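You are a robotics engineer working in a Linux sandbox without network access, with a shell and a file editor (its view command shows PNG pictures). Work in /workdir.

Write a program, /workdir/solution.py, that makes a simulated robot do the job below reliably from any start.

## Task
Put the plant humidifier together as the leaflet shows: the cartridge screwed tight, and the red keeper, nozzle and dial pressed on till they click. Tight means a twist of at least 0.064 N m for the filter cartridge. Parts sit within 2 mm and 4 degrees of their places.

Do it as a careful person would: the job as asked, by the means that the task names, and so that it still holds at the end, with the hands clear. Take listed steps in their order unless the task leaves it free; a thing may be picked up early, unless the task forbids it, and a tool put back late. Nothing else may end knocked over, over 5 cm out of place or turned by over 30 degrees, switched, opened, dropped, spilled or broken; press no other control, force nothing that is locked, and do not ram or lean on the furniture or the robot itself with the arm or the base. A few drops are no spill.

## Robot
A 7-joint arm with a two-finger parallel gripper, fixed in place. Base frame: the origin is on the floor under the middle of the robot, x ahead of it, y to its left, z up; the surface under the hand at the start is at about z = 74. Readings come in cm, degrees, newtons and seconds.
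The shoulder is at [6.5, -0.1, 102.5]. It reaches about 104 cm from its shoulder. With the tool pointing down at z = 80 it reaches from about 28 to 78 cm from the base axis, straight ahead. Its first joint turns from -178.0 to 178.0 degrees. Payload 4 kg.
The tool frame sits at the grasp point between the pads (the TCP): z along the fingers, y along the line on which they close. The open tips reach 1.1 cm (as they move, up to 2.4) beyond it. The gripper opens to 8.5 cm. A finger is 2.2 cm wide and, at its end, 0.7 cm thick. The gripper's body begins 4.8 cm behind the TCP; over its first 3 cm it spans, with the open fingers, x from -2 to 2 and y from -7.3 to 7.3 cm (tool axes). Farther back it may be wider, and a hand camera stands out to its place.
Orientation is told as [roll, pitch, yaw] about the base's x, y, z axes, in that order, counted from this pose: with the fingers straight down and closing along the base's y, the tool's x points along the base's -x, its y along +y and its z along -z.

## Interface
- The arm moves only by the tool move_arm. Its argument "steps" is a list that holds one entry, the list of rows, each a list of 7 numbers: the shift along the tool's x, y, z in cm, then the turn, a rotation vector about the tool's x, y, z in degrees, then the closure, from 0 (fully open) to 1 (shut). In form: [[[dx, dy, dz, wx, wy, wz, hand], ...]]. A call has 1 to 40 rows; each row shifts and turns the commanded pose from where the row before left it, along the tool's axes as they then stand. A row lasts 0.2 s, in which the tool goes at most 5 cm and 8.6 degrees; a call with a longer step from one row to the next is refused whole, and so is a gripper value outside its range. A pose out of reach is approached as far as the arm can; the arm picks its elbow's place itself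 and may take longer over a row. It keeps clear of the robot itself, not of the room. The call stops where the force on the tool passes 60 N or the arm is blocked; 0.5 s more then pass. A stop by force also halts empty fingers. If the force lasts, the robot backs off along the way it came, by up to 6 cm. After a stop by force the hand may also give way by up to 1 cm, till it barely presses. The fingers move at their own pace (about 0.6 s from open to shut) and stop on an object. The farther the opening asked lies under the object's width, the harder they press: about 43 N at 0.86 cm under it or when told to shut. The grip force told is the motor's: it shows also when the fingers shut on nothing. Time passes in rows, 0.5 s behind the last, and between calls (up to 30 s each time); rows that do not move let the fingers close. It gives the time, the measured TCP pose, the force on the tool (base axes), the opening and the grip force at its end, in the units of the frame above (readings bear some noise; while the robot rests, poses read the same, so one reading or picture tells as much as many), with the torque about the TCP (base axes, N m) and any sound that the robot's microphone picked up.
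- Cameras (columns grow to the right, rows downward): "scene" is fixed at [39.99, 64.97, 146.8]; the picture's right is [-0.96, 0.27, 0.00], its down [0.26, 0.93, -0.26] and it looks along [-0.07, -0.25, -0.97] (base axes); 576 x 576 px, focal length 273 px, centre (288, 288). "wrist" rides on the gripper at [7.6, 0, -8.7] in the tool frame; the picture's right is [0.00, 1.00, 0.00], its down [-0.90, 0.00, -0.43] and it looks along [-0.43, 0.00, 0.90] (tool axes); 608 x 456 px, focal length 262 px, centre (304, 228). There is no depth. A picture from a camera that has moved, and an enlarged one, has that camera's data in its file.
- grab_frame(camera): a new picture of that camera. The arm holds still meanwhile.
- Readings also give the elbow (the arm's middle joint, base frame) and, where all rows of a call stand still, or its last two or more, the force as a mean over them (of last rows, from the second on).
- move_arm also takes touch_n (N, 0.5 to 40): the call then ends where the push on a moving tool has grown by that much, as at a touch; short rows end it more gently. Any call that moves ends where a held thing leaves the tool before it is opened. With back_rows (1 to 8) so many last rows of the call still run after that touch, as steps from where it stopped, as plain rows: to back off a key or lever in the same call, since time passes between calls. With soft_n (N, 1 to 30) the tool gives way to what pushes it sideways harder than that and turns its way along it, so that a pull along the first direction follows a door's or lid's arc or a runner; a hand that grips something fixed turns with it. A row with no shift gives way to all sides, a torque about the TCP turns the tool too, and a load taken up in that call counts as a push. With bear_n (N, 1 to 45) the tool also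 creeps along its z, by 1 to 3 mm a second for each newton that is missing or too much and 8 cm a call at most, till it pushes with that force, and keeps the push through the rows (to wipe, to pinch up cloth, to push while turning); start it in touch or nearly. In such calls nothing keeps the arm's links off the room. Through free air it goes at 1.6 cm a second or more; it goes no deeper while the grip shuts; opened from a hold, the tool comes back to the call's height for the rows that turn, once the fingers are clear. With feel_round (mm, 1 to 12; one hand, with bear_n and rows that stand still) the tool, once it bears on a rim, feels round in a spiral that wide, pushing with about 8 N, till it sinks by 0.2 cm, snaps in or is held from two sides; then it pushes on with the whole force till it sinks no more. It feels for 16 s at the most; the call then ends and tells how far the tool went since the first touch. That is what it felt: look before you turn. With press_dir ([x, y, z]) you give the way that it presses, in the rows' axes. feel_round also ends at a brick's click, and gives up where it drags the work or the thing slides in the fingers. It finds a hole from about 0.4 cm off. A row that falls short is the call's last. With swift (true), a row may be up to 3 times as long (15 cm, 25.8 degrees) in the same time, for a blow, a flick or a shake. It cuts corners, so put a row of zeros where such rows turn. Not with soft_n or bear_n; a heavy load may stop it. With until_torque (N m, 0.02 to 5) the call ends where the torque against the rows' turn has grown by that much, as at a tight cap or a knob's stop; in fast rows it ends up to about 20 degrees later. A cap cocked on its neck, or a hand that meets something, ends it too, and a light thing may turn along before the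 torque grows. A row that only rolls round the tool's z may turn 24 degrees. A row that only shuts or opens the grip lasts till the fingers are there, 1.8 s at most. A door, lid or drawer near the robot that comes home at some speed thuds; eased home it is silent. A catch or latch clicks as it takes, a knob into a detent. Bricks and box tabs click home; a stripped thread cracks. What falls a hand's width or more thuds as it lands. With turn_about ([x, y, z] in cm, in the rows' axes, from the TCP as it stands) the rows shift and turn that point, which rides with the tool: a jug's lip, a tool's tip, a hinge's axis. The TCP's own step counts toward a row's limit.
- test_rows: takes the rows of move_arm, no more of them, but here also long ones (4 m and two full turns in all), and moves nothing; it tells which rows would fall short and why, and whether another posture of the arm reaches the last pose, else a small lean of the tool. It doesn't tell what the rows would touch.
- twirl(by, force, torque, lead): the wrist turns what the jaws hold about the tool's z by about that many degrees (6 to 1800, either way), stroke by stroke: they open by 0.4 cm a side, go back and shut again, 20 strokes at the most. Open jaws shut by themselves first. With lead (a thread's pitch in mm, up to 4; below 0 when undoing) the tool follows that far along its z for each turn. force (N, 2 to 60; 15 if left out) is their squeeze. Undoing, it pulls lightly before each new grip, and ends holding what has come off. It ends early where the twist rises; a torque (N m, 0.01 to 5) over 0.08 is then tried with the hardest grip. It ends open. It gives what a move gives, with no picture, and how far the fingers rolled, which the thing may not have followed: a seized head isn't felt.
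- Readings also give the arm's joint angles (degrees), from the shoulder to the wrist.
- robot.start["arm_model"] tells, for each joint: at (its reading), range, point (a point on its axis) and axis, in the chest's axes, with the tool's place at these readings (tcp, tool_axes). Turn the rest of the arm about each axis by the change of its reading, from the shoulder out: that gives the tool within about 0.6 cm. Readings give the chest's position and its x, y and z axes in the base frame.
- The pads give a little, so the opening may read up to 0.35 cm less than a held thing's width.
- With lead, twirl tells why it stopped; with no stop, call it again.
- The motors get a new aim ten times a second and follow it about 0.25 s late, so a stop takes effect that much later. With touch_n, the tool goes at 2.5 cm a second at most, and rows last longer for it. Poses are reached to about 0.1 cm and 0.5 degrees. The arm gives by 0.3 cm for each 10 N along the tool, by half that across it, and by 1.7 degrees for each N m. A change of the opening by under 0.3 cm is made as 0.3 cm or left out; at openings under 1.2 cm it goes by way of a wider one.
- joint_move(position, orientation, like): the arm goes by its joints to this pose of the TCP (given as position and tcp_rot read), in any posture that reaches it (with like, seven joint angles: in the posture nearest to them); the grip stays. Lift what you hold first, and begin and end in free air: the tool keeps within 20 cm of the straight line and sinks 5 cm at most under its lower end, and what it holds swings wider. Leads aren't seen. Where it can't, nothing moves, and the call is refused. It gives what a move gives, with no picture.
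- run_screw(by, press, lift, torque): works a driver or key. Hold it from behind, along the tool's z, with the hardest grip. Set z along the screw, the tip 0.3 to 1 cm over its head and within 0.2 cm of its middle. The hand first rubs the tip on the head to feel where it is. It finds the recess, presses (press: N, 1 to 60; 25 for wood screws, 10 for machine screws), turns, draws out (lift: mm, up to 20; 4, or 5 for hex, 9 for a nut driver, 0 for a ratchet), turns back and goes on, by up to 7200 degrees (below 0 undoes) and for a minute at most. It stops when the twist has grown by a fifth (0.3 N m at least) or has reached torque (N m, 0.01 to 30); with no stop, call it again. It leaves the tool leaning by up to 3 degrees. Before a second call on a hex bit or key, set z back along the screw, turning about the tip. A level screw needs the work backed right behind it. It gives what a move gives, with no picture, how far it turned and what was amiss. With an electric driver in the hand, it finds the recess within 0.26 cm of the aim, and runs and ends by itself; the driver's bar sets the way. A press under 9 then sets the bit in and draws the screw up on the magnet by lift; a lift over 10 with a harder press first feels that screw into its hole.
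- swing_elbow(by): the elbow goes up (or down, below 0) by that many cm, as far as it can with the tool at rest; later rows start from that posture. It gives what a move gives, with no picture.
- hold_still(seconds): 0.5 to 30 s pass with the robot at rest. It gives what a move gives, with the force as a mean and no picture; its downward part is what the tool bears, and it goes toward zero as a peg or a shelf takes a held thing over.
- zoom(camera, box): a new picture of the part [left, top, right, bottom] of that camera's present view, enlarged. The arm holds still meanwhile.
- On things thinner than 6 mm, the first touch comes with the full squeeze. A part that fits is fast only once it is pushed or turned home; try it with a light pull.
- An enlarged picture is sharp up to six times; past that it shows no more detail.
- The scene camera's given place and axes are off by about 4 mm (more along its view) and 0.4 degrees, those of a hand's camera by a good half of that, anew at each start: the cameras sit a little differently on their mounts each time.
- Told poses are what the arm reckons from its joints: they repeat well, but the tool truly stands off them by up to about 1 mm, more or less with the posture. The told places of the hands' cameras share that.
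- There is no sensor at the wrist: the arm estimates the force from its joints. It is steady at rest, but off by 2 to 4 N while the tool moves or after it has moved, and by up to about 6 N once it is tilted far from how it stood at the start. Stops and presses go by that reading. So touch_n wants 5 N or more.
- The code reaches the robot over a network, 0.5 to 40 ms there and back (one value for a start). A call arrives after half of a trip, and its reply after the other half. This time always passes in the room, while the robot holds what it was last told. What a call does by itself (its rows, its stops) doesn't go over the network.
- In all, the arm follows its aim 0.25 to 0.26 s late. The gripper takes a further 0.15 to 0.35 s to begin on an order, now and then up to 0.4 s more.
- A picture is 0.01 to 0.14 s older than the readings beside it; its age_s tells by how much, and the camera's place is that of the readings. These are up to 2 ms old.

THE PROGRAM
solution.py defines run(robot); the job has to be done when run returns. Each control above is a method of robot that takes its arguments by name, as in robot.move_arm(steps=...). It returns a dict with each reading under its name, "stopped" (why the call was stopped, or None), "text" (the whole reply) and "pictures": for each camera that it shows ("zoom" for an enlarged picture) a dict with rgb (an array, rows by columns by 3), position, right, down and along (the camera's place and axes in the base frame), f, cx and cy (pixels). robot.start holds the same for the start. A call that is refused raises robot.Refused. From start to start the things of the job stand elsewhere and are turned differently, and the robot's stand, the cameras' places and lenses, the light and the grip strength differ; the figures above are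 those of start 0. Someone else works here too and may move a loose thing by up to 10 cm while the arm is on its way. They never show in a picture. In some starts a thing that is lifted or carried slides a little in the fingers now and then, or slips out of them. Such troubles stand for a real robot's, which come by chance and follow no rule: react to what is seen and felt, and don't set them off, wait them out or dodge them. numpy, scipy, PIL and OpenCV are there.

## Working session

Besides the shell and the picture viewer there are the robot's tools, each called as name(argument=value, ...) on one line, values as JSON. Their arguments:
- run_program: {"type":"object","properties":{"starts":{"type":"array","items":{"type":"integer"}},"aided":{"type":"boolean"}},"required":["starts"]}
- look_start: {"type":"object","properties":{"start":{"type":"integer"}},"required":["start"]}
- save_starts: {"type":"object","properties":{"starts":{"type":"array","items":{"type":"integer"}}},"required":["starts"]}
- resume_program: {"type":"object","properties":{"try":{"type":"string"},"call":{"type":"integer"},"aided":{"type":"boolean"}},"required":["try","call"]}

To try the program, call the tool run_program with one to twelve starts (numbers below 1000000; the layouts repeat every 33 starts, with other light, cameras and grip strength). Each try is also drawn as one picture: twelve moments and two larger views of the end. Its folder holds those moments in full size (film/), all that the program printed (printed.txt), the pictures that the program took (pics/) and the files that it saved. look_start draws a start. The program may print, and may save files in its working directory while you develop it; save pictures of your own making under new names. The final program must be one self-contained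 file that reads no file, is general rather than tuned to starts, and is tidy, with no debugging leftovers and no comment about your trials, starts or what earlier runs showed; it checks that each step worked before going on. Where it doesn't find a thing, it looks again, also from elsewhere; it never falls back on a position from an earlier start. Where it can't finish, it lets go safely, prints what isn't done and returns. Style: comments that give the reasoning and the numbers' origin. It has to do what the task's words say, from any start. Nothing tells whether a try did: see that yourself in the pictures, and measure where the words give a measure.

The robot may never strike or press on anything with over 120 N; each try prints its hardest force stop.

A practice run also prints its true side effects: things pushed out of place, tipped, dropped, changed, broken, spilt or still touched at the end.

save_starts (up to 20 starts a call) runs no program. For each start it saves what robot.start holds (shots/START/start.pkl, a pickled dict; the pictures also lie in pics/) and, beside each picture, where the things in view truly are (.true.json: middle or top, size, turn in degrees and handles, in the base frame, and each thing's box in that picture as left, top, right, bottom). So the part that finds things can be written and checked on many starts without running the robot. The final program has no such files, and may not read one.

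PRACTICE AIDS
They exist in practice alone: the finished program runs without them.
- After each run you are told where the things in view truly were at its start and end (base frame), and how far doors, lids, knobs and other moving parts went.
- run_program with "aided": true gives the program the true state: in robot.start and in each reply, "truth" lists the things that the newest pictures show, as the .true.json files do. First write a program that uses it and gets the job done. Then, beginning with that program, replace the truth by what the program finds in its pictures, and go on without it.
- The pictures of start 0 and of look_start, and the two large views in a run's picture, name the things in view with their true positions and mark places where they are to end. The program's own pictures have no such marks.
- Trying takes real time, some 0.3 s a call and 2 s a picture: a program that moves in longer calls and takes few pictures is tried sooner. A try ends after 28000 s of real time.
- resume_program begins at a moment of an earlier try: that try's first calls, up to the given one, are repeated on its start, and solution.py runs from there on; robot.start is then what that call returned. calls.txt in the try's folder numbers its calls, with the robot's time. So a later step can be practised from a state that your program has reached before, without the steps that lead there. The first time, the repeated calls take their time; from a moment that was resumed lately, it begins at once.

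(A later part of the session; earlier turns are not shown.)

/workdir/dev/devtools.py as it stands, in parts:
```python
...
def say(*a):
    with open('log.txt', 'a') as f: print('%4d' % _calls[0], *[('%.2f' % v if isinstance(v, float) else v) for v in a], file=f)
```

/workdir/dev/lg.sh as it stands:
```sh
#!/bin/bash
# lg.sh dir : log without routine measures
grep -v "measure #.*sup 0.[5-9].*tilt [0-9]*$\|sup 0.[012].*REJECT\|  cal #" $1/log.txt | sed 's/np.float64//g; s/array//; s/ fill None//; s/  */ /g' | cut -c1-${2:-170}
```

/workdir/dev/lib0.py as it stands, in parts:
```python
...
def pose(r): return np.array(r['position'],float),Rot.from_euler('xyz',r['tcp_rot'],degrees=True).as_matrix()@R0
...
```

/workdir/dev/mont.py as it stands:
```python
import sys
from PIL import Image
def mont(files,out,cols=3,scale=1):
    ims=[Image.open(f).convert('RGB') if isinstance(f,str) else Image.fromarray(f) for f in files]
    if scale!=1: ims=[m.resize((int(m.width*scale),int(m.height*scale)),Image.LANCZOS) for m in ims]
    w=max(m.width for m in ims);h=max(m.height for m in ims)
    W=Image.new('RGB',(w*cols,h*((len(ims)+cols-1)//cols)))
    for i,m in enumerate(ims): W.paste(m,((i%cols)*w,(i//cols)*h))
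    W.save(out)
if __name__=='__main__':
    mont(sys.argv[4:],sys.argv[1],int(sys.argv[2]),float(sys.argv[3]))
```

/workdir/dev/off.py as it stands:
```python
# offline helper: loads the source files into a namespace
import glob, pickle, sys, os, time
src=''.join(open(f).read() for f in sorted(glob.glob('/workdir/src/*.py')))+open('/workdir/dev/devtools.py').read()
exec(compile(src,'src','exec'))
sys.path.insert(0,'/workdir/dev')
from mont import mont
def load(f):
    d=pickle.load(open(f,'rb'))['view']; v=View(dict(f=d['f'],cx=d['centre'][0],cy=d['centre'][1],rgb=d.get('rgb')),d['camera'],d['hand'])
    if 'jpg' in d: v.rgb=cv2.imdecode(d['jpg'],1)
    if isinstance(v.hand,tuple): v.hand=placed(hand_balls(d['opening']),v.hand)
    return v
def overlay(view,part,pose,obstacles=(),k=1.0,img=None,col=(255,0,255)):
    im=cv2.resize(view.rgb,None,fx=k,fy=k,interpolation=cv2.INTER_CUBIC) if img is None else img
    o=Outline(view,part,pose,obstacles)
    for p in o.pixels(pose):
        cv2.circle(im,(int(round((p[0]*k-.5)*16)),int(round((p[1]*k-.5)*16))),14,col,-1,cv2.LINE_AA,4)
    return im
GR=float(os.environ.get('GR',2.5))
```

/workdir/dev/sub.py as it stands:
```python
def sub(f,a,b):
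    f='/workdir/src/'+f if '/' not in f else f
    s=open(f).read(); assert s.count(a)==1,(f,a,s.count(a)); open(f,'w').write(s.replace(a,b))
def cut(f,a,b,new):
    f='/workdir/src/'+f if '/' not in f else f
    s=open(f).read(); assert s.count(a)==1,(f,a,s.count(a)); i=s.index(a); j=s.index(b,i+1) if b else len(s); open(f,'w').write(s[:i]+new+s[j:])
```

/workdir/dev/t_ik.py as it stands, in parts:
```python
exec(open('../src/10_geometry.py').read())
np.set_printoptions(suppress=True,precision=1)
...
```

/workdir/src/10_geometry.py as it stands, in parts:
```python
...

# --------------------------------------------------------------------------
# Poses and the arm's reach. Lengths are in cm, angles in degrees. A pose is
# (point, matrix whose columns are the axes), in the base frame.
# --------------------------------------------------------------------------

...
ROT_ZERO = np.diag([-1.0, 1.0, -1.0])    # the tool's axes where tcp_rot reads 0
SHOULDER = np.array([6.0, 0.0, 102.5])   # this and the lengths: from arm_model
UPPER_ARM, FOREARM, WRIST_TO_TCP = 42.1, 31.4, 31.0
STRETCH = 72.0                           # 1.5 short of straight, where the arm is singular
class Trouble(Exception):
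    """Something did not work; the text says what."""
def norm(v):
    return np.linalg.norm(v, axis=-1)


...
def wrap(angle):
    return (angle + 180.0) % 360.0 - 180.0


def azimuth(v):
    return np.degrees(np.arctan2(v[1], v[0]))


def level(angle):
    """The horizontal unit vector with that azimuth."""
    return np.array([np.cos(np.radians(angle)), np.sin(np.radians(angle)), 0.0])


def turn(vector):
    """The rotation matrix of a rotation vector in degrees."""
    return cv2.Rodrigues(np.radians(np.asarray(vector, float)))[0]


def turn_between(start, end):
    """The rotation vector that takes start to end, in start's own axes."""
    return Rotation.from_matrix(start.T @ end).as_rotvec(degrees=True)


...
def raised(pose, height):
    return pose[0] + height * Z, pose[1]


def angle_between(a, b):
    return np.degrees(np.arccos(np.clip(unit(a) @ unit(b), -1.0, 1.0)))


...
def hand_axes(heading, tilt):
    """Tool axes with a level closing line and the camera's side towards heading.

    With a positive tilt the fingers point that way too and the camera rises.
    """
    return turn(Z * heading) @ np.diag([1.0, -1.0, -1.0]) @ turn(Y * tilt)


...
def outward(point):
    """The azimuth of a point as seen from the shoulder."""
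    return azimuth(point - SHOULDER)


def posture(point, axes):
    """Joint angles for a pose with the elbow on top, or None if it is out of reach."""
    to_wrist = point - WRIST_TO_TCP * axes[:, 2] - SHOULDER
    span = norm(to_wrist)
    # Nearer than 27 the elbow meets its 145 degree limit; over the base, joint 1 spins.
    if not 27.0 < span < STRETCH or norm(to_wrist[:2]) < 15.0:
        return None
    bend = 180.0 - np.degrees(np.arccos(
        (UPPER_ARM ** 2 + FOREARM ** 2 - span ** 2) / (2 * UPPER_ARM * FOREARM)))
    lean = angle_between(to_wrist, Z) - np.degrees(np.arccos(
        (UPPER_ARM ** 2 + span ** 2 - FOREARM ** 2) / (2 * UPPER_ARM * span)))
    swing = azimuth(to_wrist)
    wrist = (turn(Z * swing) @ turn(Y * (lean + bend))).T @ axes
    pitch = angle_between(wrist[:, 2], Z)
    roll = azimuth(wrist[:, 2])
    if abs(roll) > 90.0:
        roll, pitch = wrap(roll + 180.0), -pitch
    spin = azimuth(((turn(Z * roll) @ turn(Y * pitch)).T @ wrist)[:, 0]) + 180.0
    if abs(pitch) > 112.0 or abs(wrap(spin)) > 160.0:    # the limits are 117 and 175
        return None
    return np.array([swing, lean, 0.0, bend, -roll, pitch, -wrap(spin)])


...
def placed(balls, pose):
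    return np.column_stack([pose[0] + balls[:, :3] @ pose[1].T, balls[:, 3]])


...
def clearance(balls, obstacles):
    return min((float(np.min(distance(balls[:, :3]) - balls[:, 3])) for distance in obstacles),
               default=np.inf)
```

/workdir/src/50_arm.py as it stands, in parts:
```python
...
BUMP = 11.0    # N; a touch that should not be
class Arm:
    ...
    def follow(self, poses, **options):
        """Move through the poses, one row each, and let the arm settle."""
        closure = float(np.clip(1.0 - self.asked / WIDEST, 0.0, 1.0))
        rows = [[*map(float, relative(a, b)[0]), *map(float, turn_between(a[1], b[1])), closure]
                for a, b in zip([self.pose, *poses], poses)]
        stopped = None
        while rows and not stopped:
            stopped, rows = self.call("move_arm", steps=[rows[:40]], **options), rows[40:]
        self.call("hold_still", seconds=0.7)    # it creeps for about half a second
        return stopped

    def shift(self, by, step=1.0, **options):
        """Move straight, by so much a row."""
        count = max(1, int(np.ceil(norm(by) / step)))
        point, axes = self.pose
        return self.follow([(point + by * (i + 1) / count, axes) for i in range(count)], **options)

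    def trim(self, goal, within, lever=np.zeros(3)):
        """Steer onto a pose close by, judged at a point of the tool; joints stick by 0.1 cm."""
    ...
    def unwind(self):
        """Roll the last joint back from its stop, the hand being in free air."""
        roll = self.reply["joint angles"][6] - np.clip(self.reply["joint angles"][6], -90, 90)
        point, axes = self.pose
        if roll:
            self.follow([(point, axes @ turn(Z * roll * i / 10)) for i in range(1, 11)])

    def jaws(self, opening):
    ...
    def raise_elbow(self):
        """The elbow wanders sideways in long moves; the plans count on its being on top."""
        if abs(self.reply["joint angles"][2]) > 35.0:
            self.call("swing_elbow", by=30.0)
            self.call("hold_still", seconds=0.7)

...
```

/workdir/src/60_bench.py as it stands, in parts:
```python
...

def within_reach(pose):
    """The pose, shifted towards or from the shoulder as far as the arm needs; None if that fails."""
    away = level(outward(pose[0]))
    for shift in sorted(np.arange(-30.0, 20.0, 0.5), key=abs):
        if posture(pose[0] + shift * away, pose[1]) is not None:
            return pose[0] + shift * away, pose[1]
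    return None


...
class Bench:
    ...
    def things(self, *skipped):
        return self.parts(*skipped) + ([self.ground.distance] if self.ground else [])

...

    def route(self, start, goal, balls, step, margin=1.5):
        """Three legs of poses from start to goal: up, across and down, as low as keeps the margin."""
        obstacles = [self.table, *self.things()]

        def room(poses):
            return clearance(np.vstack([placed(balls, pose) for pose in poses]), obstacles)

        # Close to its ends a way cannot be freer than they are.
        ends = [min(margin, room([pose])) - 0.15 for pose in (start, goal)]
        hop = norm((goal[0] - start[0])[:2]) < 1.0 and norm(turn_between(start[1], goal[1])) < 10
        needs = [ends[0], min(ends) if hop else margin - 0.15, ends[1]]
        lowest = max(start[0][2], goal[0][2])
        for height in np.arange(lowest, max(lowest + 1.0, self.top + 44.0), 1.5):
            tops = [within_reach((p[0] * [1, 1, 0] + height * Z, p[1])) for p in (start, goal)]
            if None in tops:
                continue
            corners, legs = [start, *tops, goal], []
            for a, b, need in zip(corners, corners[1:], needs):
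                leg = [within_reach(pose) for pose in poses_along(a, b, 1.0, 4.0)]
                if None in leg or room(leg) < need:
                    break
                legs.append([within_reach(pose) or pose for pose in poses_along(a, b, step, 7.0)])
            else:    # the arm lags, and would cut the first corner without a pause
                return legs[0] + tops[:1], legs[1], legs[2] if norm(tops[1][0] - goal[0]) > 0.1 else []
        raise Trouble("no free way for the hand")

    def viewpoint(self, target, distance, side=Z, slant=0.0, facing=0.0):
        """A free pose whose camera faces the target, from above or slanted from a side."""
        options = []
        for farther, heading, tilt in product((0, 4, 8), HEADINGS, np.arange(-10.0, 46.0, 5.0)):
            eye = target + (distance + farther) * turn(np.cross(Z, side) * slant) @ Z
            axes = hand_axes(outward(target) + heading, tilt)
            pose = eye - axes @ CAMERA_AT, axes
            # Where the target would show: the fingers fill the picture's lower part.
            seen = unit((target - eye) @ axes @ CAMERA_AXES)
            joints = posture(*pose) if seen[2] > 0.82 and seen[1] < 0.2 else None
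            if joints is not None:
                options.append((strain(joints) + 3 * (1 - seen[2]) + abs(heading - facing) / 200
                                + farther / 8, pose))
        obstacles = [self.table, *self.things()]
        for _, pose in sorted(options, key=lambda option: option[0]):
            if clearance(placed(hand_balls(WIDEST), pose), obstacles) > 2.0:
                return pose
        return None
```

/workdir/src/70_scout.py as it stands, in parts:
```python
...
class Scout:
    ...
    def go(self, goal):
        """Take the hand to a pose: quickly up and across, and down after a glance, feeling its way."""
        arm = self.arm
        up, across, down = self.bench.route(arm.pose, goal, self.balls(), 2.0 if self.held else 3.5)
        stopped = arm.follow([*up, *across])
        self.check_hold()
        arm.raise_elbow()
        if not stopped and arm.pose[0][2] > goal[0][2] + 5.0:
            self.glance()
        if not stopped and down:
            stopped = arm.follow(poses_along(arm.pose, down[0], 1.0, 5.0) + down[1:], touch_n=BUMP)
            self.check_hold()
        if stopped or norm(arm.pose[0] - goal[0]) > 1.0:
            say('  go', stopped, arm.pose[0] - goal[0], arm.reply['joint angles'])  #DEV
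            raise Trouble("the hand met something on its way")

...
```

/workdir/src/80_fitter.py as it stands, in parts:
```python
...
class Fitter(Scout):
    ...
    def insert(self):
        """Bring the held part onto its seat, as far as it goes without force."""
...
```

```bash
cd /workdir && python3 - <<'EOF'
exec(open('/workdir/dev/off.py').read())
for s in range(20):
    r=pickle.load(open(f'shots/{s}/start.pkl','rb'))
    axes = Rotation.from_euler("xyz", r["tcp_rot"], degrees=True).as_matrix() @ ROT_ZERO
    print(s,r['position'],r['tcp_rot'],r['joint angles'],posture(np.array(r['position']),axes))
print([ (j['range']) for j in r['arm_model']['joints']] if 'joints' in r['arm_model'] else r['arm_model'])
EOF
dev/lg.sh runs/017_start1 200 | grep -A3 "move cart\|  *go \|slipped" | head -50;  dev/lg.sh runs/017_start0 200 | tail -22 | head -12
```

```text
0 [14.77, 43.57, 100.96] [0.1, 0.0, 0.0] [77.4, 20.3, -1.4, 88.2, 0.5, 71.3, 101.1] [ 78.61  20.34   0.    88.26  -0.02  71.3  101.4 ]
1 [26.87, 37.29, 102.34] [0.0, 0.1, 0.0] [60.3, 17.6, -0.4, 89.6, 0.1, 72.9, 119.3] [ 60.7   17.65   0.    89.54  -0.09  72.86 119.32]
2 [47.66, 26.11, 101.02] [0.0, 0.0, 0.0] [21.8, 27.7, -16.4, 78.1, 7.8, 75.3, 141.6] [ 32.08  26.58   0.    78.43  -0.    74.99 147.92]
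3 [6.38, 37.1, 108.97] [0.0, 0.0, 0.0] [88.1, 8.1, -1.2, 89.6, 0.2, 82.2, 90.6] [89.41  8.17  0.   89.52 -0.   82.31 90.59]
4 [27.61, 36.76, 101.97] [0.0, 0.0, 0.0] [58.6, 17.6, -1.0, 90.3, 0.3, 72.1, 120.3] [ 59.55  17.64   0.    90.25  -0.    72.1  120.45]
5 [43.41, 17.75, 103.88] [0.0, 0.0, 0.0] [-2.9, 19.4, -39.0, 89.0, 12.4, 76.0, 142.5] [ 25.38  15.29   0.    89.9   -0.    74.81 154.62]
6 [32.84, 32.19, 104.99] [0.0, 0.0, -0.2] [48.2, 15.6, -2.3, 87.4, 0.6, 77.0, 129.2] [ 50.18  15.59   0.    87.4   -0.    77.01 129.62]
7 [12.15, 44.34, 105.76] [0.0, 0.0, 0.0] [79.2, 19.3, -4.0, 80.8, 1.4, 80.0, 96.8] [82.1  19.21  0.   80.88 -0.   79.92 97.9 ]
8 [45.96, 2.67, 105.13] [0.1, -0.1, -0.1] [-44.6, 44.8, -96.4, 89.1, 44.6, 95.0, 130.6] None
9 [54.24, 2.63, 100.3] [0.1, 0.1, -0.1] [-27.0, 35.1, -52.7, 79.8, 27.7, 78.6, 153.9] None
10 [29.86, 34.96, 100.18] [0.0, 0.0, 0.0] [52.6, 18.2, -3.9, 93.1, 1.3, 68.8, 123.2] [ 55.69  18.06   0.    93.13  -0.    68.82 124.31]
11 [32.07, 33.01, 102.17] [0.0, 0.0, 0.2] [50.1, 16.8, -2.0, 91.1, 0.6, 72.1, 128.0] [ 51.7   16.81   0.    91.05  -0.    72.14 128.5 ]
12 [43.97, 13.47, 105.96] [0.0, 0.0, 0.0] [-23.4, 23.8, -63.0, 87.5, 21.4, 81.8, 139.2] None
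13 [46.74, -4.99, 109.38] [0.0, -0.1, -0.1] [-53.7, 34.0, -83.6, 80.7, 33.9, 94.0, 154.1] None
14 [14.99, 43.47, 101.7] [0.0, 0.0, 0.0] [75.2, 20.1, -4.3, 87.2, 1.5, 72.6, 100.4] [ 78.32  20.02   0.    87.31  -0.    72.67 101.68]
15 [41.92, 18.82, 106.45] [0.0, 0.1, -0.1] [2.0, 16.5, -34.3, 86.7, 9.3, 79.8, 143.1] [ 27.62  13.43   0.    87.58  -0.05  79.07 152.29]
16 [28.77, 35.85, 108.41] [0.0, 0.0, 0.0] [58.8, 15.4, 2.0, 81.3, -0.6, 83.2, 123.2] [ 57.58  15.55   0.    81.13  -0.    83.32 122.42]
17 [28.1, 36.37, 109.82] [0.0, 0.1, 0.1] [60.4, 15.4, 2.6, 78.8, -0.8, 85.9, 122.3] [ 58.65  15.52   0.    78.58  -0.09  85.95 121.45]
18 [10.97, 44.6, 107.11] [0.1, 0.0, 0.1] [88.7, 18.9, 7.6, 78.9, -2.5, 82.3, 99.0] [83.63 19.    0.   78.68 -0.01 82.22 96.47]
19 [14.22, 39.71, 99.14] [0.0, 0.0, 0.1] [76.2, 16.4, -2.5, 97.5, 0.7, 66.1, 101.2] [ 78.3   16.36   0.    97.61  -0.    66.03 101.8 ]
{'at': [76.21, 16.43, -2.46, 97.53, 0.73, 66.09, 101.2], 'range': [[-175.0, 175.0], [-126.0, 126.0], [-175.0, 175.0], [2.0, 145.0], [-175.0, 175.0], [-117.0, 117.0], [-175.0, 175.0]], 'point': [[6.0, 0.0, -12.84], [6.52, -0.13, 0.0], [8.56, 5.5, 20.18], [9.35, 11.4, 40.37], [12.4, 30.22, 31.91], [14.25, 39.73, 27.62], [14.23, 39.72, 10.87]], 'axis': [[0.0, 0.0, 1.0], [-0.9712, 0.2384, 0.0], [-0.0674, -0.2747, -0.9592], [-0.9801, 0.1981, 0.0122], [-0.1762, -0.8968, 0.4058], [-0.9812, 0.193, 0.0004], [0.0006, 0.0005, 1.0]], 'slides': [False, False, False, False, False, False, False], 'tcp': [14.22, 39.71, -3.33], 'tool_axes': [[-1.0, -0.0011, 0.0006], [-0.0011, 1.0, -0.0005], [-0.0006, -0.0005, -1.0]]}
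 199 move cartridge 0.43 tilt 0.00 Berth(spot=([33.09, 35.93, 73.93]), heading=(142.98831301730542), quarters=-1)
 213 took cartridge 2.55 38.20 miss [0.02 0.06 0.01]
 216 grip #75 cartridge sup 0.61 moved [-0.04 -0.03 0.06] turn 0.6 ERR [-0.01 -0.06 -0.02] ang 91 tilt 90
 220 set down cartridge [ 0.02 -0.02 0.09] drop 0.00 load 0.40
 233 move cartridge 0.79 tilt -25.00 Berth(spot=([33.1 , 35.92, 73.93]), heading=(-37.03054718525635), quarters=0)
 250 took cartridge 2.55 35.90 miss [0.06 0.01 0.01]
 255 grip #86 cartridge sup 0.64 moved [-0.02 0.07 0.02] turn 0.3 ERR [ 0. 0. -0.03] ang 0 tilt 0
 259 set down cartridge [0.05 0.03 0.01] drop 0.02 load 0.20
 272 move cartridge 0.26 tilt 0.00 None
 289 took cartridge 2.60 37.00 miss [-0.07 -0.01 0.02]
 289 peek 2 0 2
 293 go None [-6.75 3.61 -0.04] [7.7, 89.5, -114.3, 87.0, -89.2, -114.5, 175.5]
 293 TROUBLE the hand met something on its way
 301 grip #98 cartridge sup 0.67 moved [-0.03 0.02 0.03] turn 0.3 ERR [-0.05 -0.08 -0.1 ] ang 1 tilt 1
 305 set down cartridge [0. 0.05 0.03] drop 0.00 load 4.00
 322 move cartridge 0.26 tilt 0.00 None
 339 took cartridge 2.60 44.50 miss [-0.01 -0.02 0.15]
 339 peek 2 0 2
 343 go None [-6.61 3.48 -0.06] [7.7, 89.9, -115.3, 86.9, -88.7, -115.3, 175.1]
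 343 TROUBLE the hand met something on its way
 351 grip #110 cartridge sup 0.66 moved [-0.04 -0.01 0.04] turn 0.4 ERR [-0.08 -0.05 -0.04] ang 1 tilt 0
 355 set down cartridge [-0.04 0.03 0.05] drop 0.00 load 0.60
 370 move cartridge 0.26 tilt 0.00 None
 387 took cartridge 2.60 36.80 miss [-0.01 0.03 -0.01]
 387 peek 2 0 2
 391 go None [-6.7 3.58 -0.03] [7.5, 89.7, -114.7, 87.3, -88.9, -114.4, 175.5]
 391 TROUBLE the hand met something on its way
 399 grip #122 cartridge sup 0.68 moved [-0.05 -0.01 0.03] turn 0.3 ERR [-0.07 -0.11 0. ] ang 0 tilt 0
 403 set down cartridge [ 0.03 -0. 0.05] drop 0.00 load -0.10
 418 move cartridge 0.26 tilt 0.00 None
 435 took cartridge 2.60 36.00 miss [ 0.02 -0.02 0.07]
 435 peek 2 0 2
 436 < 597.50 [33.25, 35.96, 86.05] [0.1, 0.2, -97.0] F [0.9, 0.8, -2.7] M [-0.04, 0.25, -0.21] w 1.65 0.10 ['stopped in row 6: the held thing left the tool; the commanded pose is now the measured one
 437 TROUBLE the cartridge slipped out of the fingers
 481 go None [ 0.53 -1.51 20.11] [15.6, 67.8, -118.1, 89.4, -114.8, -117.3, 175.6]
 481 TROUBLE the hand met something on its way
 498 go None [ 2.1 0.44 19.96] [16.8, 69.1, -118.3, 86.3, -111.0, -117.5, 175.4]
 498 TROUBLE the hand met something on its way
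 515 go None [ 2.12 0.4 19.86] [16.7, 69.2, -118.1, 86.1, -111.2, -117.5, 175.3]
 515 TROUBLE the hand met something on its way
 532 go None [ 2.11 0.38 20.01] [16.4, 69.2, -118.4, 86.2, -111.3, -117.3, 175.5]
 532 TROUBLE the hand met something on its way
 537 END t 726.70 cpu 50
 129 grip #52 keeper sup 0.76 moved [-0.04 -0. 0.02] turn 0.1 ERR [-0.12 0.03 0.12] ang 0 tilt 0
 135 grip #54 keeper sup 0.77 moved [0. 0. 0.] turn 0.1 ERR [-0.02 0.08 0.07] ang 0 tilt 1
 139 above [-0.02 -0.01 0.45]
 141 down [-0.01 0.05 0.17] [-0.3 -1.1 5.1] False
 143 press 10.00 8.21 0.12 [0. 0. 9.9] False
 144 < 185.20 [35.08, 54.97, 82.18] [-0.2, 5.8, -117.9] F [-0.1, -1.6, 16.0] M [0.26, 0.08, -0.05] w 1.36 39.60 ['heard: snap']
 145 press 14.50 8.11 0.02 [-0.6 -1.1 14.4] True
 152 seat #55 keeper sup 0.84 fill 0.96/0.00 moved [-0. -0. 0.1] turn 0.0 ERR [-0.06 0.01 0.17] ang 0 tilt 0
 152 DONE keeper 195.10
 167 move cartridge 0.67 tilt -25.00 Berth(spot=([43.93, 21.29, 74.07]), heading=(74.30488720759885), quarters=0)
 181 took cartridge 2.60 37.70 miss [-0.01 -0.08 0.03]
 186 grip #67 cartridge sup 0.72 moved [-0.03 -0.04 0.01] turn 0.2 ERR [ 0.02 -0.06 0.04] ang 0 tilt 0
```

```bash
cd /workdir && python3 - <<'EOF'
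import sys; sys.path.insert(0,'/workdir/dev')
from sub import *
cut('10_geometry.py','def posture(point, axes):','''

# --------------------------------------------------------------------------
# The hand's shape''','''def posture(point, axes, slack=0.0):
    """Joint angles for a pose with the elbow on top, or None if it is out of reach.

    The wrist is kept bent one way: through straight it would flip, and wind its joints up.
    Goals keep a margin to all limits, and the ways to them may use a share of it as slack.
    """
    to_wrist = point - WRIST_TO_TCP * axes[:, 2] - SHOULDER
    span = norm(to_wrist)
    # Nearer than 27 the elbow meets its 145 degree limit; over the base, joint 1 spins.
    if not 28.0 - slack < span < STRETCH + 0.5 * slack or norm(to_wrist[:2]) < 17.0 - 2 * slack:
        return None
    bend = 180.0 - np.degrees(np.arccos(
        (UPPER_ARM ** 2 + FOREARM ** 2 - span ** 2) / (2 * UPPER_ARM * FOREARM)))
    lean = angle_between(to_wrist, Z) - np.degrees(np.arccos(
        (UPPER_ARM ** 2 + span ** 2 - FOREARM ** 2) / (2 * UPPER_ARM * span)))
    swing = azimuth(to_wrist)
    wrist = (turn(Z * swing) @ turn(Y * (lean + bend))).T @ axes
    roll, pitch = azimuth(wrist[:, 2]), angle_between(wrist[:, 2], Z)
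    spin = wrap(azimuth(((turn(Z * roll) @ turn(Y * pitch)).T @ wrist)[:, 0]) + 180.0)
    # The limits are 175, 117 and 175.
    if max(abs(roll) - 125.0, 20.0 - pitch, pitch - 108.0, abs(spin) - 150.0) > 7.0 * slack:
        return None
    return np.array([swing, lean, 0.0, bend, -roll, pitch, -spin])


def pose_of(joints):
    """The pose that has that posture."""
    swing, lean, _, bend, roll, pitch, spin = joints
    upper = turn(Z * swing) @ turn(Y * lean)
    fore = upper @ turn(Y * bend)
    axes = fore @ turn(-Z * roll) @ turn(Y * pitch) @ turn(Z * (180.0 - spin))
    return SHOULDER + (UPPER_ARM * upper + FOREARM * fore + WRIST_TO_TCP * axes)[:, 2], axes


def strain(joints):
    """A cost from 0 to about 1 for postures near a limit or a singularity."""
    _, _, _, bend, roll, pitch, spin = np.abs(joints)
    return (max(0.0, abs(bend - 85.0) - 40.0) / 50.0 + max(0.0, abs(pitch - 65.0) - 30.0) / 50.0
            + max(0.0, roll - 45.0) / 150.0 + (spin / 200.0) ** 2)


def poses_along(start, end, step, step_angle):
    """Poses on the straight way after start up to end, no more than the given steps apart."""
    shift, twist = end[0] - start[0], turn_between(start[1], end[1])
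    count = max(1, int(np.ceil(max(norm(shift) / step, norm(twist) / step_angle))))
    return [(start[0] + share * shift, start[1] @ turn(share * twist))
            for share in np.linspace(0.0, 1.0, count + 1)[1:]]


def swing_along(start, end, step, step_angle):
    """The same on the way on which all joints turn evenly, and so stay within their limits."""
    joints = posture(*start, 1.0), posture(*end, 1.0)
    probe = [pose_of(between) for between in np.linspace(*joints, 5)]
    count = 4 * max(len(poses_along(a, b, step / 4, step_angle / 4)) for a, b in pairwise(probe)) // 4
    return [pose_of(between) for between in np.linspace(*joints, count + 1)[1:]]


def within_reach(pose):
    """The pose, shifted towards or from the shoulder as far as the arm needs; None if that fails."""
    away = level(outward(pose[0]))
    for shift in sorted(np.arange(-30.0, 20.0, 0.5), key=abs):
        if posture(pose[0] + shift * away, pose[1], 1.0) is not None:
            return pose[0] + shift * away, pose[1]
    return None
''')
sub('10_geometry.py','''    count = 4 * max(len(poses_along(a, b, step / 4, step_angle / 4)) for a, b in pairwise(probe)) // 4
''','''    count = max(len(poses_along(a, b, step / 4, step_angle / 4)) for a, b in zip(probe, probe[1:]))
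''')
cut('60_bench.py','''def within_reach(pose):''','''# ------''','')
cut('60_bench.py','''    def route(self''','''    def viewpoint(''','''    def route(self, start, goal, balls, step, margin=1.5):
        """Three legs of poses from start to goal: up, across and down, as low as keeps the margin."""
        obstacles = [self.table, *self.things()]

        def room(poses):
            return clearance(np.vstack([placed(balls, pose) for pose in poses]), obstacles)

        # Close to its ends a way cannot be freer than they are.
        needs = [min(margin, room([pose])) - 0.15 for pose in (start, goal)]
        hop = norm((goal[0] - start[0])[:2]) < 1.0 and norm(turn_between(start[1], goal[1])) < 10
        climbs, lowest = ([start], [goal]), max(start[0][2], goal[0][2])
        for height in np.arange(lowest, max(lowest + 1.0, self.top + 44.0), 1.5):
            for climb, end, need in zip(climbs, (start, goal), needs):
                below = climb[-1][0][2]
                for z in np.linspace(below, height, 2 + int(height - below))[1:]:
                    climb.append(within_reach(raised(end, z - end[0][2])))
                    if climb[-1] is None or room(climb[-1:]) < need:
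                        raise Trouble("no free way up or down for the hand")
            tops = climbs[0][-1], climbs[1][-1]
            if room(swing_along(*tops, 1.0, 4.0)) >= (min(needs) if hop else margin - 0.15):
                # The arm lags, and would cut the first corner without a pause.
                return climbs[0][1:] + [tops[0]], swing_along(*tops, step, 7.0), climbs[1][-2::-1]
        raise Trouble("no free way across for the hand")

''')
sub('50_arm.py','''        """Move through the poses, one row each, and let the arm settle."""
''','''        """Move through the poses, one row each unless that is too long, and let the arm settle."""
        poses = [pose for a, b in zip([self.pose, *poses], poses) for pose in poses_along(a, b, 4.5, 8.0)]
''')
sub('50_arm.py','''        count = max(1, int(np.ceil(norm(by) / step)))
        point, axes = self.pose
        return self.follow([(point + by * (i + 1) / count, axes) for i in range(count)], **options)
''','''        end = self.pose[0] + by, self.pose[1]
        return self.follow(poses_along(self.pose, end, step, 1.0), **options)
''')
sub('50_arm.py','''        point, axes = self.pose
        if roll:
            self.follow([(point, axes @ turn(Z * roll * i / 10)) for i in range(1, 11)])
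''','''        if roll:
            self.follow([(self.pose[0], self.pose[1] @ turn(Z * roll))])
''')
sub('50_arm.py','> 35.0:','> 20.0:')
sub('70_scout.py','''        arm.raise_elbow()
        if not stopped and arm.pose''','''        say('  across', len(across), np.array(arm.reply['joint angles']).round(), 'off', (arm.reply['joint angles'] - posture(*across[-1], 2)).round()) if np.abs(arm.reply['joint angles'] - posture(*across[-1], 2)).max() > 12 else 0  #DEV
        arm.raise_elbow()
        if not stopped and arm.pose''')
sub('70_scout.py','''        if not stopped and down:
            stopped = arm.follow(poses_along(arm.pose, down[0], 1.0, 5.0) + down[1:], touch_n=BUMP)
''','''        if not stopped and norm(across[-1][0] - goal[0]) > 0.1:
            stopped = arm.follow(down, touch_n=BUMP)
''')
EOF
python3 - <<'EOF'
exec(open('/workdir/dev/off.py').read())
for h,t in ((30,20),(100,-30),(-40,60)):
    p=np.array([40,30,80.]),hand_axes(h+40,t); j=posture(*p); print(j, j is not None and (np.abs(pose_of(j)[0]-p[0]).max(), np.abs(pose_of(j)[1]-p[1]).max()))
EOF
sed -i 's/base.pose).*NOPE//' dev/t_plan.py; python3 dev/t_plan.py 1 2 5 6 > /tmp/a & python3 dev/t_plan.py 7 8 9 11; wait; cat /tmp/a; dev/build.sh
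```

```text
None False
[ 61.03  43.03   0.   104.3   41.84  47.37  46.08] (np.float64(1.4210854715202004e-14), np.float64(3.3306690738754696e-16))
None False
 7 r=57 box=178 c=1.32 | -> r=52 box=135 c=1.01 by 5 | floa -10 | keep 5 | cart -20q1 40q0 0 | tank 0 | pipe 15 | lid 0 | nozz 25 | dial -20 7s
 8 r=62 box=-149 c=0.95 | floa 0 | keep -5 | cart -25q0 0 | tank 10 | pipe 10 | lid 0 | nozz 0 | dial -20 6s
 9 r=57 box=2 c=inf | -> r=54 box=135 c=1.00 by 3 | floa 0 | keep 0 | cart -40q0 0 | tank 5 | pipe 20 | lid 0 | nozz -5 | dial -20 7s
11 r=70 box=-168 c=inf | -> r=54 box=135 c=1.00 by 21 | floa 0 | keep 0 | cart -25q0 0 | tank 0 | pipe 15 | lid 0 | nozz 20 | dial -25 6s
 1 r=59 box=6 c=inf | -> r=57 box=150 c=1.02 by 3 | floa 5 | keep 5 | cart -10q-1 -50q0 0 | tank 0 | pipe 25 | lid 0 | nozz -5 | dial -25 7s
 2 r=65 box=172 c=1.07 | floa 0 | keep -5 | cart -25q0 0 | tank 10 | pipe 10 | lid 5 | nozz 5 | dial -30 6s
 5 r=64 box=-169 c=1.04 | floa -5 | keep 0 | cart -30q0 0 | tank 5 | pipe 20 | lid 0 | nozz 5 | dial -20 6s
 6 r=61 box=-176 c=1.21 | floa 0 | keep 0 | cart 0q1 40q0 0 | tank 0 | pipe 10 | lid 0 | nozz 0 | dial -30 6s
```

run_program(starts=[0,1,2,8], aided=true)

```text
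start 0: the program ran to its end; ended at 877 s after 584 calls; force stops 0; side effects: none; picture: runs/018_start0/film.png
truly, at the start (base frame, cm): humidifier base middle [35.5, 51.0, 77.0], turned -48.0 degrees; float ring middle [21.0, 43.7, 74.7], turned -84.0 degrees; humidifier tank middle [28.3, 64.7, 79.0], turned 41.0 degrees; mist pipe middle [64.3, 35.1, 81.5], turned 152.0 degrees; tank lid middle [45.0, 34.4, 75.4], turned 16.0 degrees; float keeper middle [21.9, 57.1, 74.7], turned 119.0 degrees; filter cartridge middle [40.3, 23.3, 75.3], turned 123.0 degrees; mist nozzle middle [53.3, 47.1, 75.3], turned -151.0 degrees; mist dial middle [69.9, 48.2, 74.9], turned -4.0 degrees; heat sink middle [6.4, 65.5, 75.5], turned 135.0 degrees; thumb knob middle [18.9, 69.5, 75.3], turned 135.0 degrees; heat sink middle [12.0, 71.1, 75.5], turned 135.0 degrees; light module middle [-1.8, 64.9, 74.9], turned 135.0 degrees; lamp shade middle [17.3, 76.7, 76.2], turned 135.0 degrees; thumb knob middle [24.2, 74.8, 75.3], turned 135.0 degrees
truly, at the end (base frame, cm): humidifier base middle [38.2, 49.9, 77.0], turned -57.0 degrees; float ring middle [38.5, 53.9, 78.1], turned -49.0 degrees; humidifier tank middle [28.3, 64.7, 79.0], turned 41.0 degrees; mist pipe middle [64.3, 35.1, 81.5], turned 152.0 degrees; tank lid middle [45.0, 34.4, 75.4], turned 16.0 degrees; float keeper middle [38.5, 53.9, 79.9], turned 83.0 degrees; filter cartridge middle [41.9, 48.5, 79.0], turned -148.0 degrees; mist nozzle middle [53.3, 47.1, 75.3], turned -151.0 degrees; mist dial middle [69.9, 48.2, 74.9], turned -4.0 degrees
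At the cartridge: the cartridge did not stay on its seat.
At the cartridge: the base is no longer where it was.
At the cartridge: the base is no longer where it was.
At the cartridge: the base is no longer where it was.
At the cartridge: the base is no longer where it was.
At the cartridge: the base is no longer where it was.
At the cartridge: the base is no longer where it was.
At the cartridge: the base is no longer where it was.
Not done: cartridge, tank, pipe, lid, nozzle, dial.

start 1: the program ran to its end; ended at 961 s after 625 calls; force stops 0; side effects: none; picture: runs/018_start1/film.png
truly, at the start (base frame, cm): humidifier base middle [54.2, 38.2, 77.0], turned 134.0 degrees; float ring middle [37.1, 37.4, 74.7], turned 131.0 degrees; humidifier tank middle [41.9, 45.9, 79.0], turned 146.0 degrees; mist pipe middle [75.5, 35.0, 81.5], turned 138.0 degrees; tank lid middle [59.0, 18.2, 75.4], turned -127.0 degrees; float keeper middle [43.3, 58.5, 74.7], turned 51.0 degrees; filter cartridge middle [35.2, 27.2, 75.3], turned -109.0 degrees; mist nozzle middle [62.4, 32.3, 75.3], turned 160.0 degrees; mist dial middle [51.4, 23.4, 74.9], turned 137.0 degrees; heat sink middle [13.5, 58.5, 75.5], turned 135.0 degrees; thumb knob middle [26.0, 62.4, 75.3], turned 135.0 degrees; heat sink middle [19.0, 64.0, 75.5], turned 135.0 degrees; light module middle [5.2, 57.8, 74.9], turned 135.0 degrees; thumb knob middle [31.3, 67.7, 75.3], turned 135.0 degrees; lamp shade middle [24.3, 69.6, 76.2], turned 135.0 degrees
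truly, at the end (base frame, cm): humidifier base middle [51.4, 29.3, 77.0], turned -87.0 degrees; float ring middle [53.6, 32.7, 78.1], turned 121.0 degrees; humidifier tank middle [41.9, 45.9, 79.0], turned 146.0 degrees; mist pipe middle [75.5, 35.0, 81.5], turned 138.0 degrees; tank lid middle [59.0, 18.2, 75.4], turned -127.0 degrees; float keeper middle [53.6, 32.6, 79.9], turned 45.0 degrees; filter cartridge middle [54.0, 26.2, 79.0], turned 168.0 degrees; mist nozzle middle [62.4, 32.3, 75.3], turned 160.0 degrees; mist dial middle [51.2, 22.6, 74.9], turned 136.0 degrees; white name label middle [75.0, 7.8, 78.7], turned -45.0 degrees
At the cartridge: the cartridge did not stay on its seat.
At the cartridge: the base is no longer where it was.
At the cartridge: the base is no longer where it was.
At the cartridge: the base is no longer where it was.
At the cartridge: the base is no longer where it was.
At the cartridge: the base is no longer where it was.
At the cartridge: the cartridge slipped out of the fingers.
At the cartridge: the base is no longer where it was.
Not done: cartridge, tank, pipe, lid, nozzle, dial.

start 2: the program ran to its end; ended at 1251 s after 766 calls; force stops 0; side effects: none; picture: runs/018_start2/film.png
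truly, at the start (base frame, cm): humidifier base middle [43.1, 50.1, 77.0], turned -45.0 degrees; float ring middle [38.9, 36.6, 74.7], turned -81.0 degrees; humidifier tank middle [36.2, 63.3, 79.0], turned -128.0 degrees; mist pipe middle [63.4, 41.1, 81.5], turned 116.0 degrees; tank lid middle [46.9, 30.2, 75.4], turned -131.0 degrees; float keeper middle [39.3, 24.2, 74.7], turned -5.0 degrees; filter cartridge middle [33.7, 42.6, 75.3], turned -49.0 degrees; mist nozzle middle [27.2, 56.6, 75.3], turned -104.0 degrees; mist dial middle [17.9, 41.1, 74.9], turned -93.0 degrees; white name label middle [67.9, 14.8, 78.7], turned -45.0 degrees; purple name label middle [72.1, 19.1, 78.7], turned -45.0 degrees; label holder middle [70.0, 17.0, 75.5], turned -45.0 degrees; purple corm cup middle [72.7, 7.2, 77.6], turned -125.0 degrees; white corm cup middle [79.1, 13.6, 77.6], turned 175.0 degrees
truly, at the end (base frame, cm): humidifier base middle [43.5, 50.3, 77.0], turned -52.0 degrees; humidifier tank middle [45.3, 51.7, 83.4], turned -138.0 degrees; mist pipe middle [45.4, 51.7, 84.9], turned 131.0 degrees; tank lid middle [45.3, 51.7, 89.1], turned -116.0 degrees; mist nozzle middle [45.4, 51.7, 92.8], turned -120.0 degrees; mist dial middle [38.9, 44.6, 77.7], turned 8.0 degrees
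At the lid: the lid slipped out of the fingers.
At the dial: the dial did not stay on its seat.
At the dial: the dial is not where it seemed to be.
At the dial: the hand cannot get at the dial.
At the dial: the hand cannot get at the dial.
At the dial: the dial is not where it seemed to be.
At the dial: the hand cannot get at the dial.
At the dial: the hand cannot get at the dial.
At the dial: the hand cannot get at the dial.
Not done: dial.

start 8: the program ran to its end; ended at 1035 s after 647 calls; force stops 0; side effects: none; picture: runs/018_start8/film.png
truly, at the start (base frame, cm): humidifier base middle [52.1, 38.2, 77.0], turned -18.0 degrees; float ring middle [30.6, 48.4, 74.7], turned -111.0 degrees; humidifier tank middle [40.5, 60.4, 79.0], turned -129.0 degrees; mist pipe middle [69.4, 27.1, 81.5], turned 134.0 degrees; tank lid middle [59.8, 20.3, 75.4], turned 151.0 degrees; float keeper middle [45.2, 14.4, 74.7], turned 145.0 degrees; filter cartridge middle [17.0, 51.3, 75.3], turned 152.0 degrees; mist nozzle middle [30.5, 36.9, 75.3], turned 120.0 degrees; mist dial middle [40.0, 30.4, 74.9], turned 60.0 degrees; white name label middle [75.0, 7.8, 78.7], turned -45.0 degrees; purple name label middle [79.2, 12.0, 78.7], turned -45.0 degrees; label holder middle [77.1, 9.9, 75.5], turned -45.0 degrees; purple corm cup middle [79.8, 0.1, 77.6], turned -125.0 degrees
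truly, at the end (base frame, cm): humidifier base middle [51.8, 39.7, 77.0], turned -35.0 degrees; humidifier tank middle [53.2, 41.6, 83.4], turned -148.0 degrees; mist pipe middle [53.2, 41.6, 84.9], turned 151.0 degrees; tank lid middle [53.2, 41.6, 89.1], turned 171.0 degrees; mist nozzle middle [53.2, 41.6, 92.8], turned -30.0 degrees; mist dial middle [48.2, 34.4, 77.8], turned -107.0 degrees
At the float ring: the float ring did not stay on its seat.
At the float ring: the float ring did not stay on its seat.
The humidifier is put together.
```

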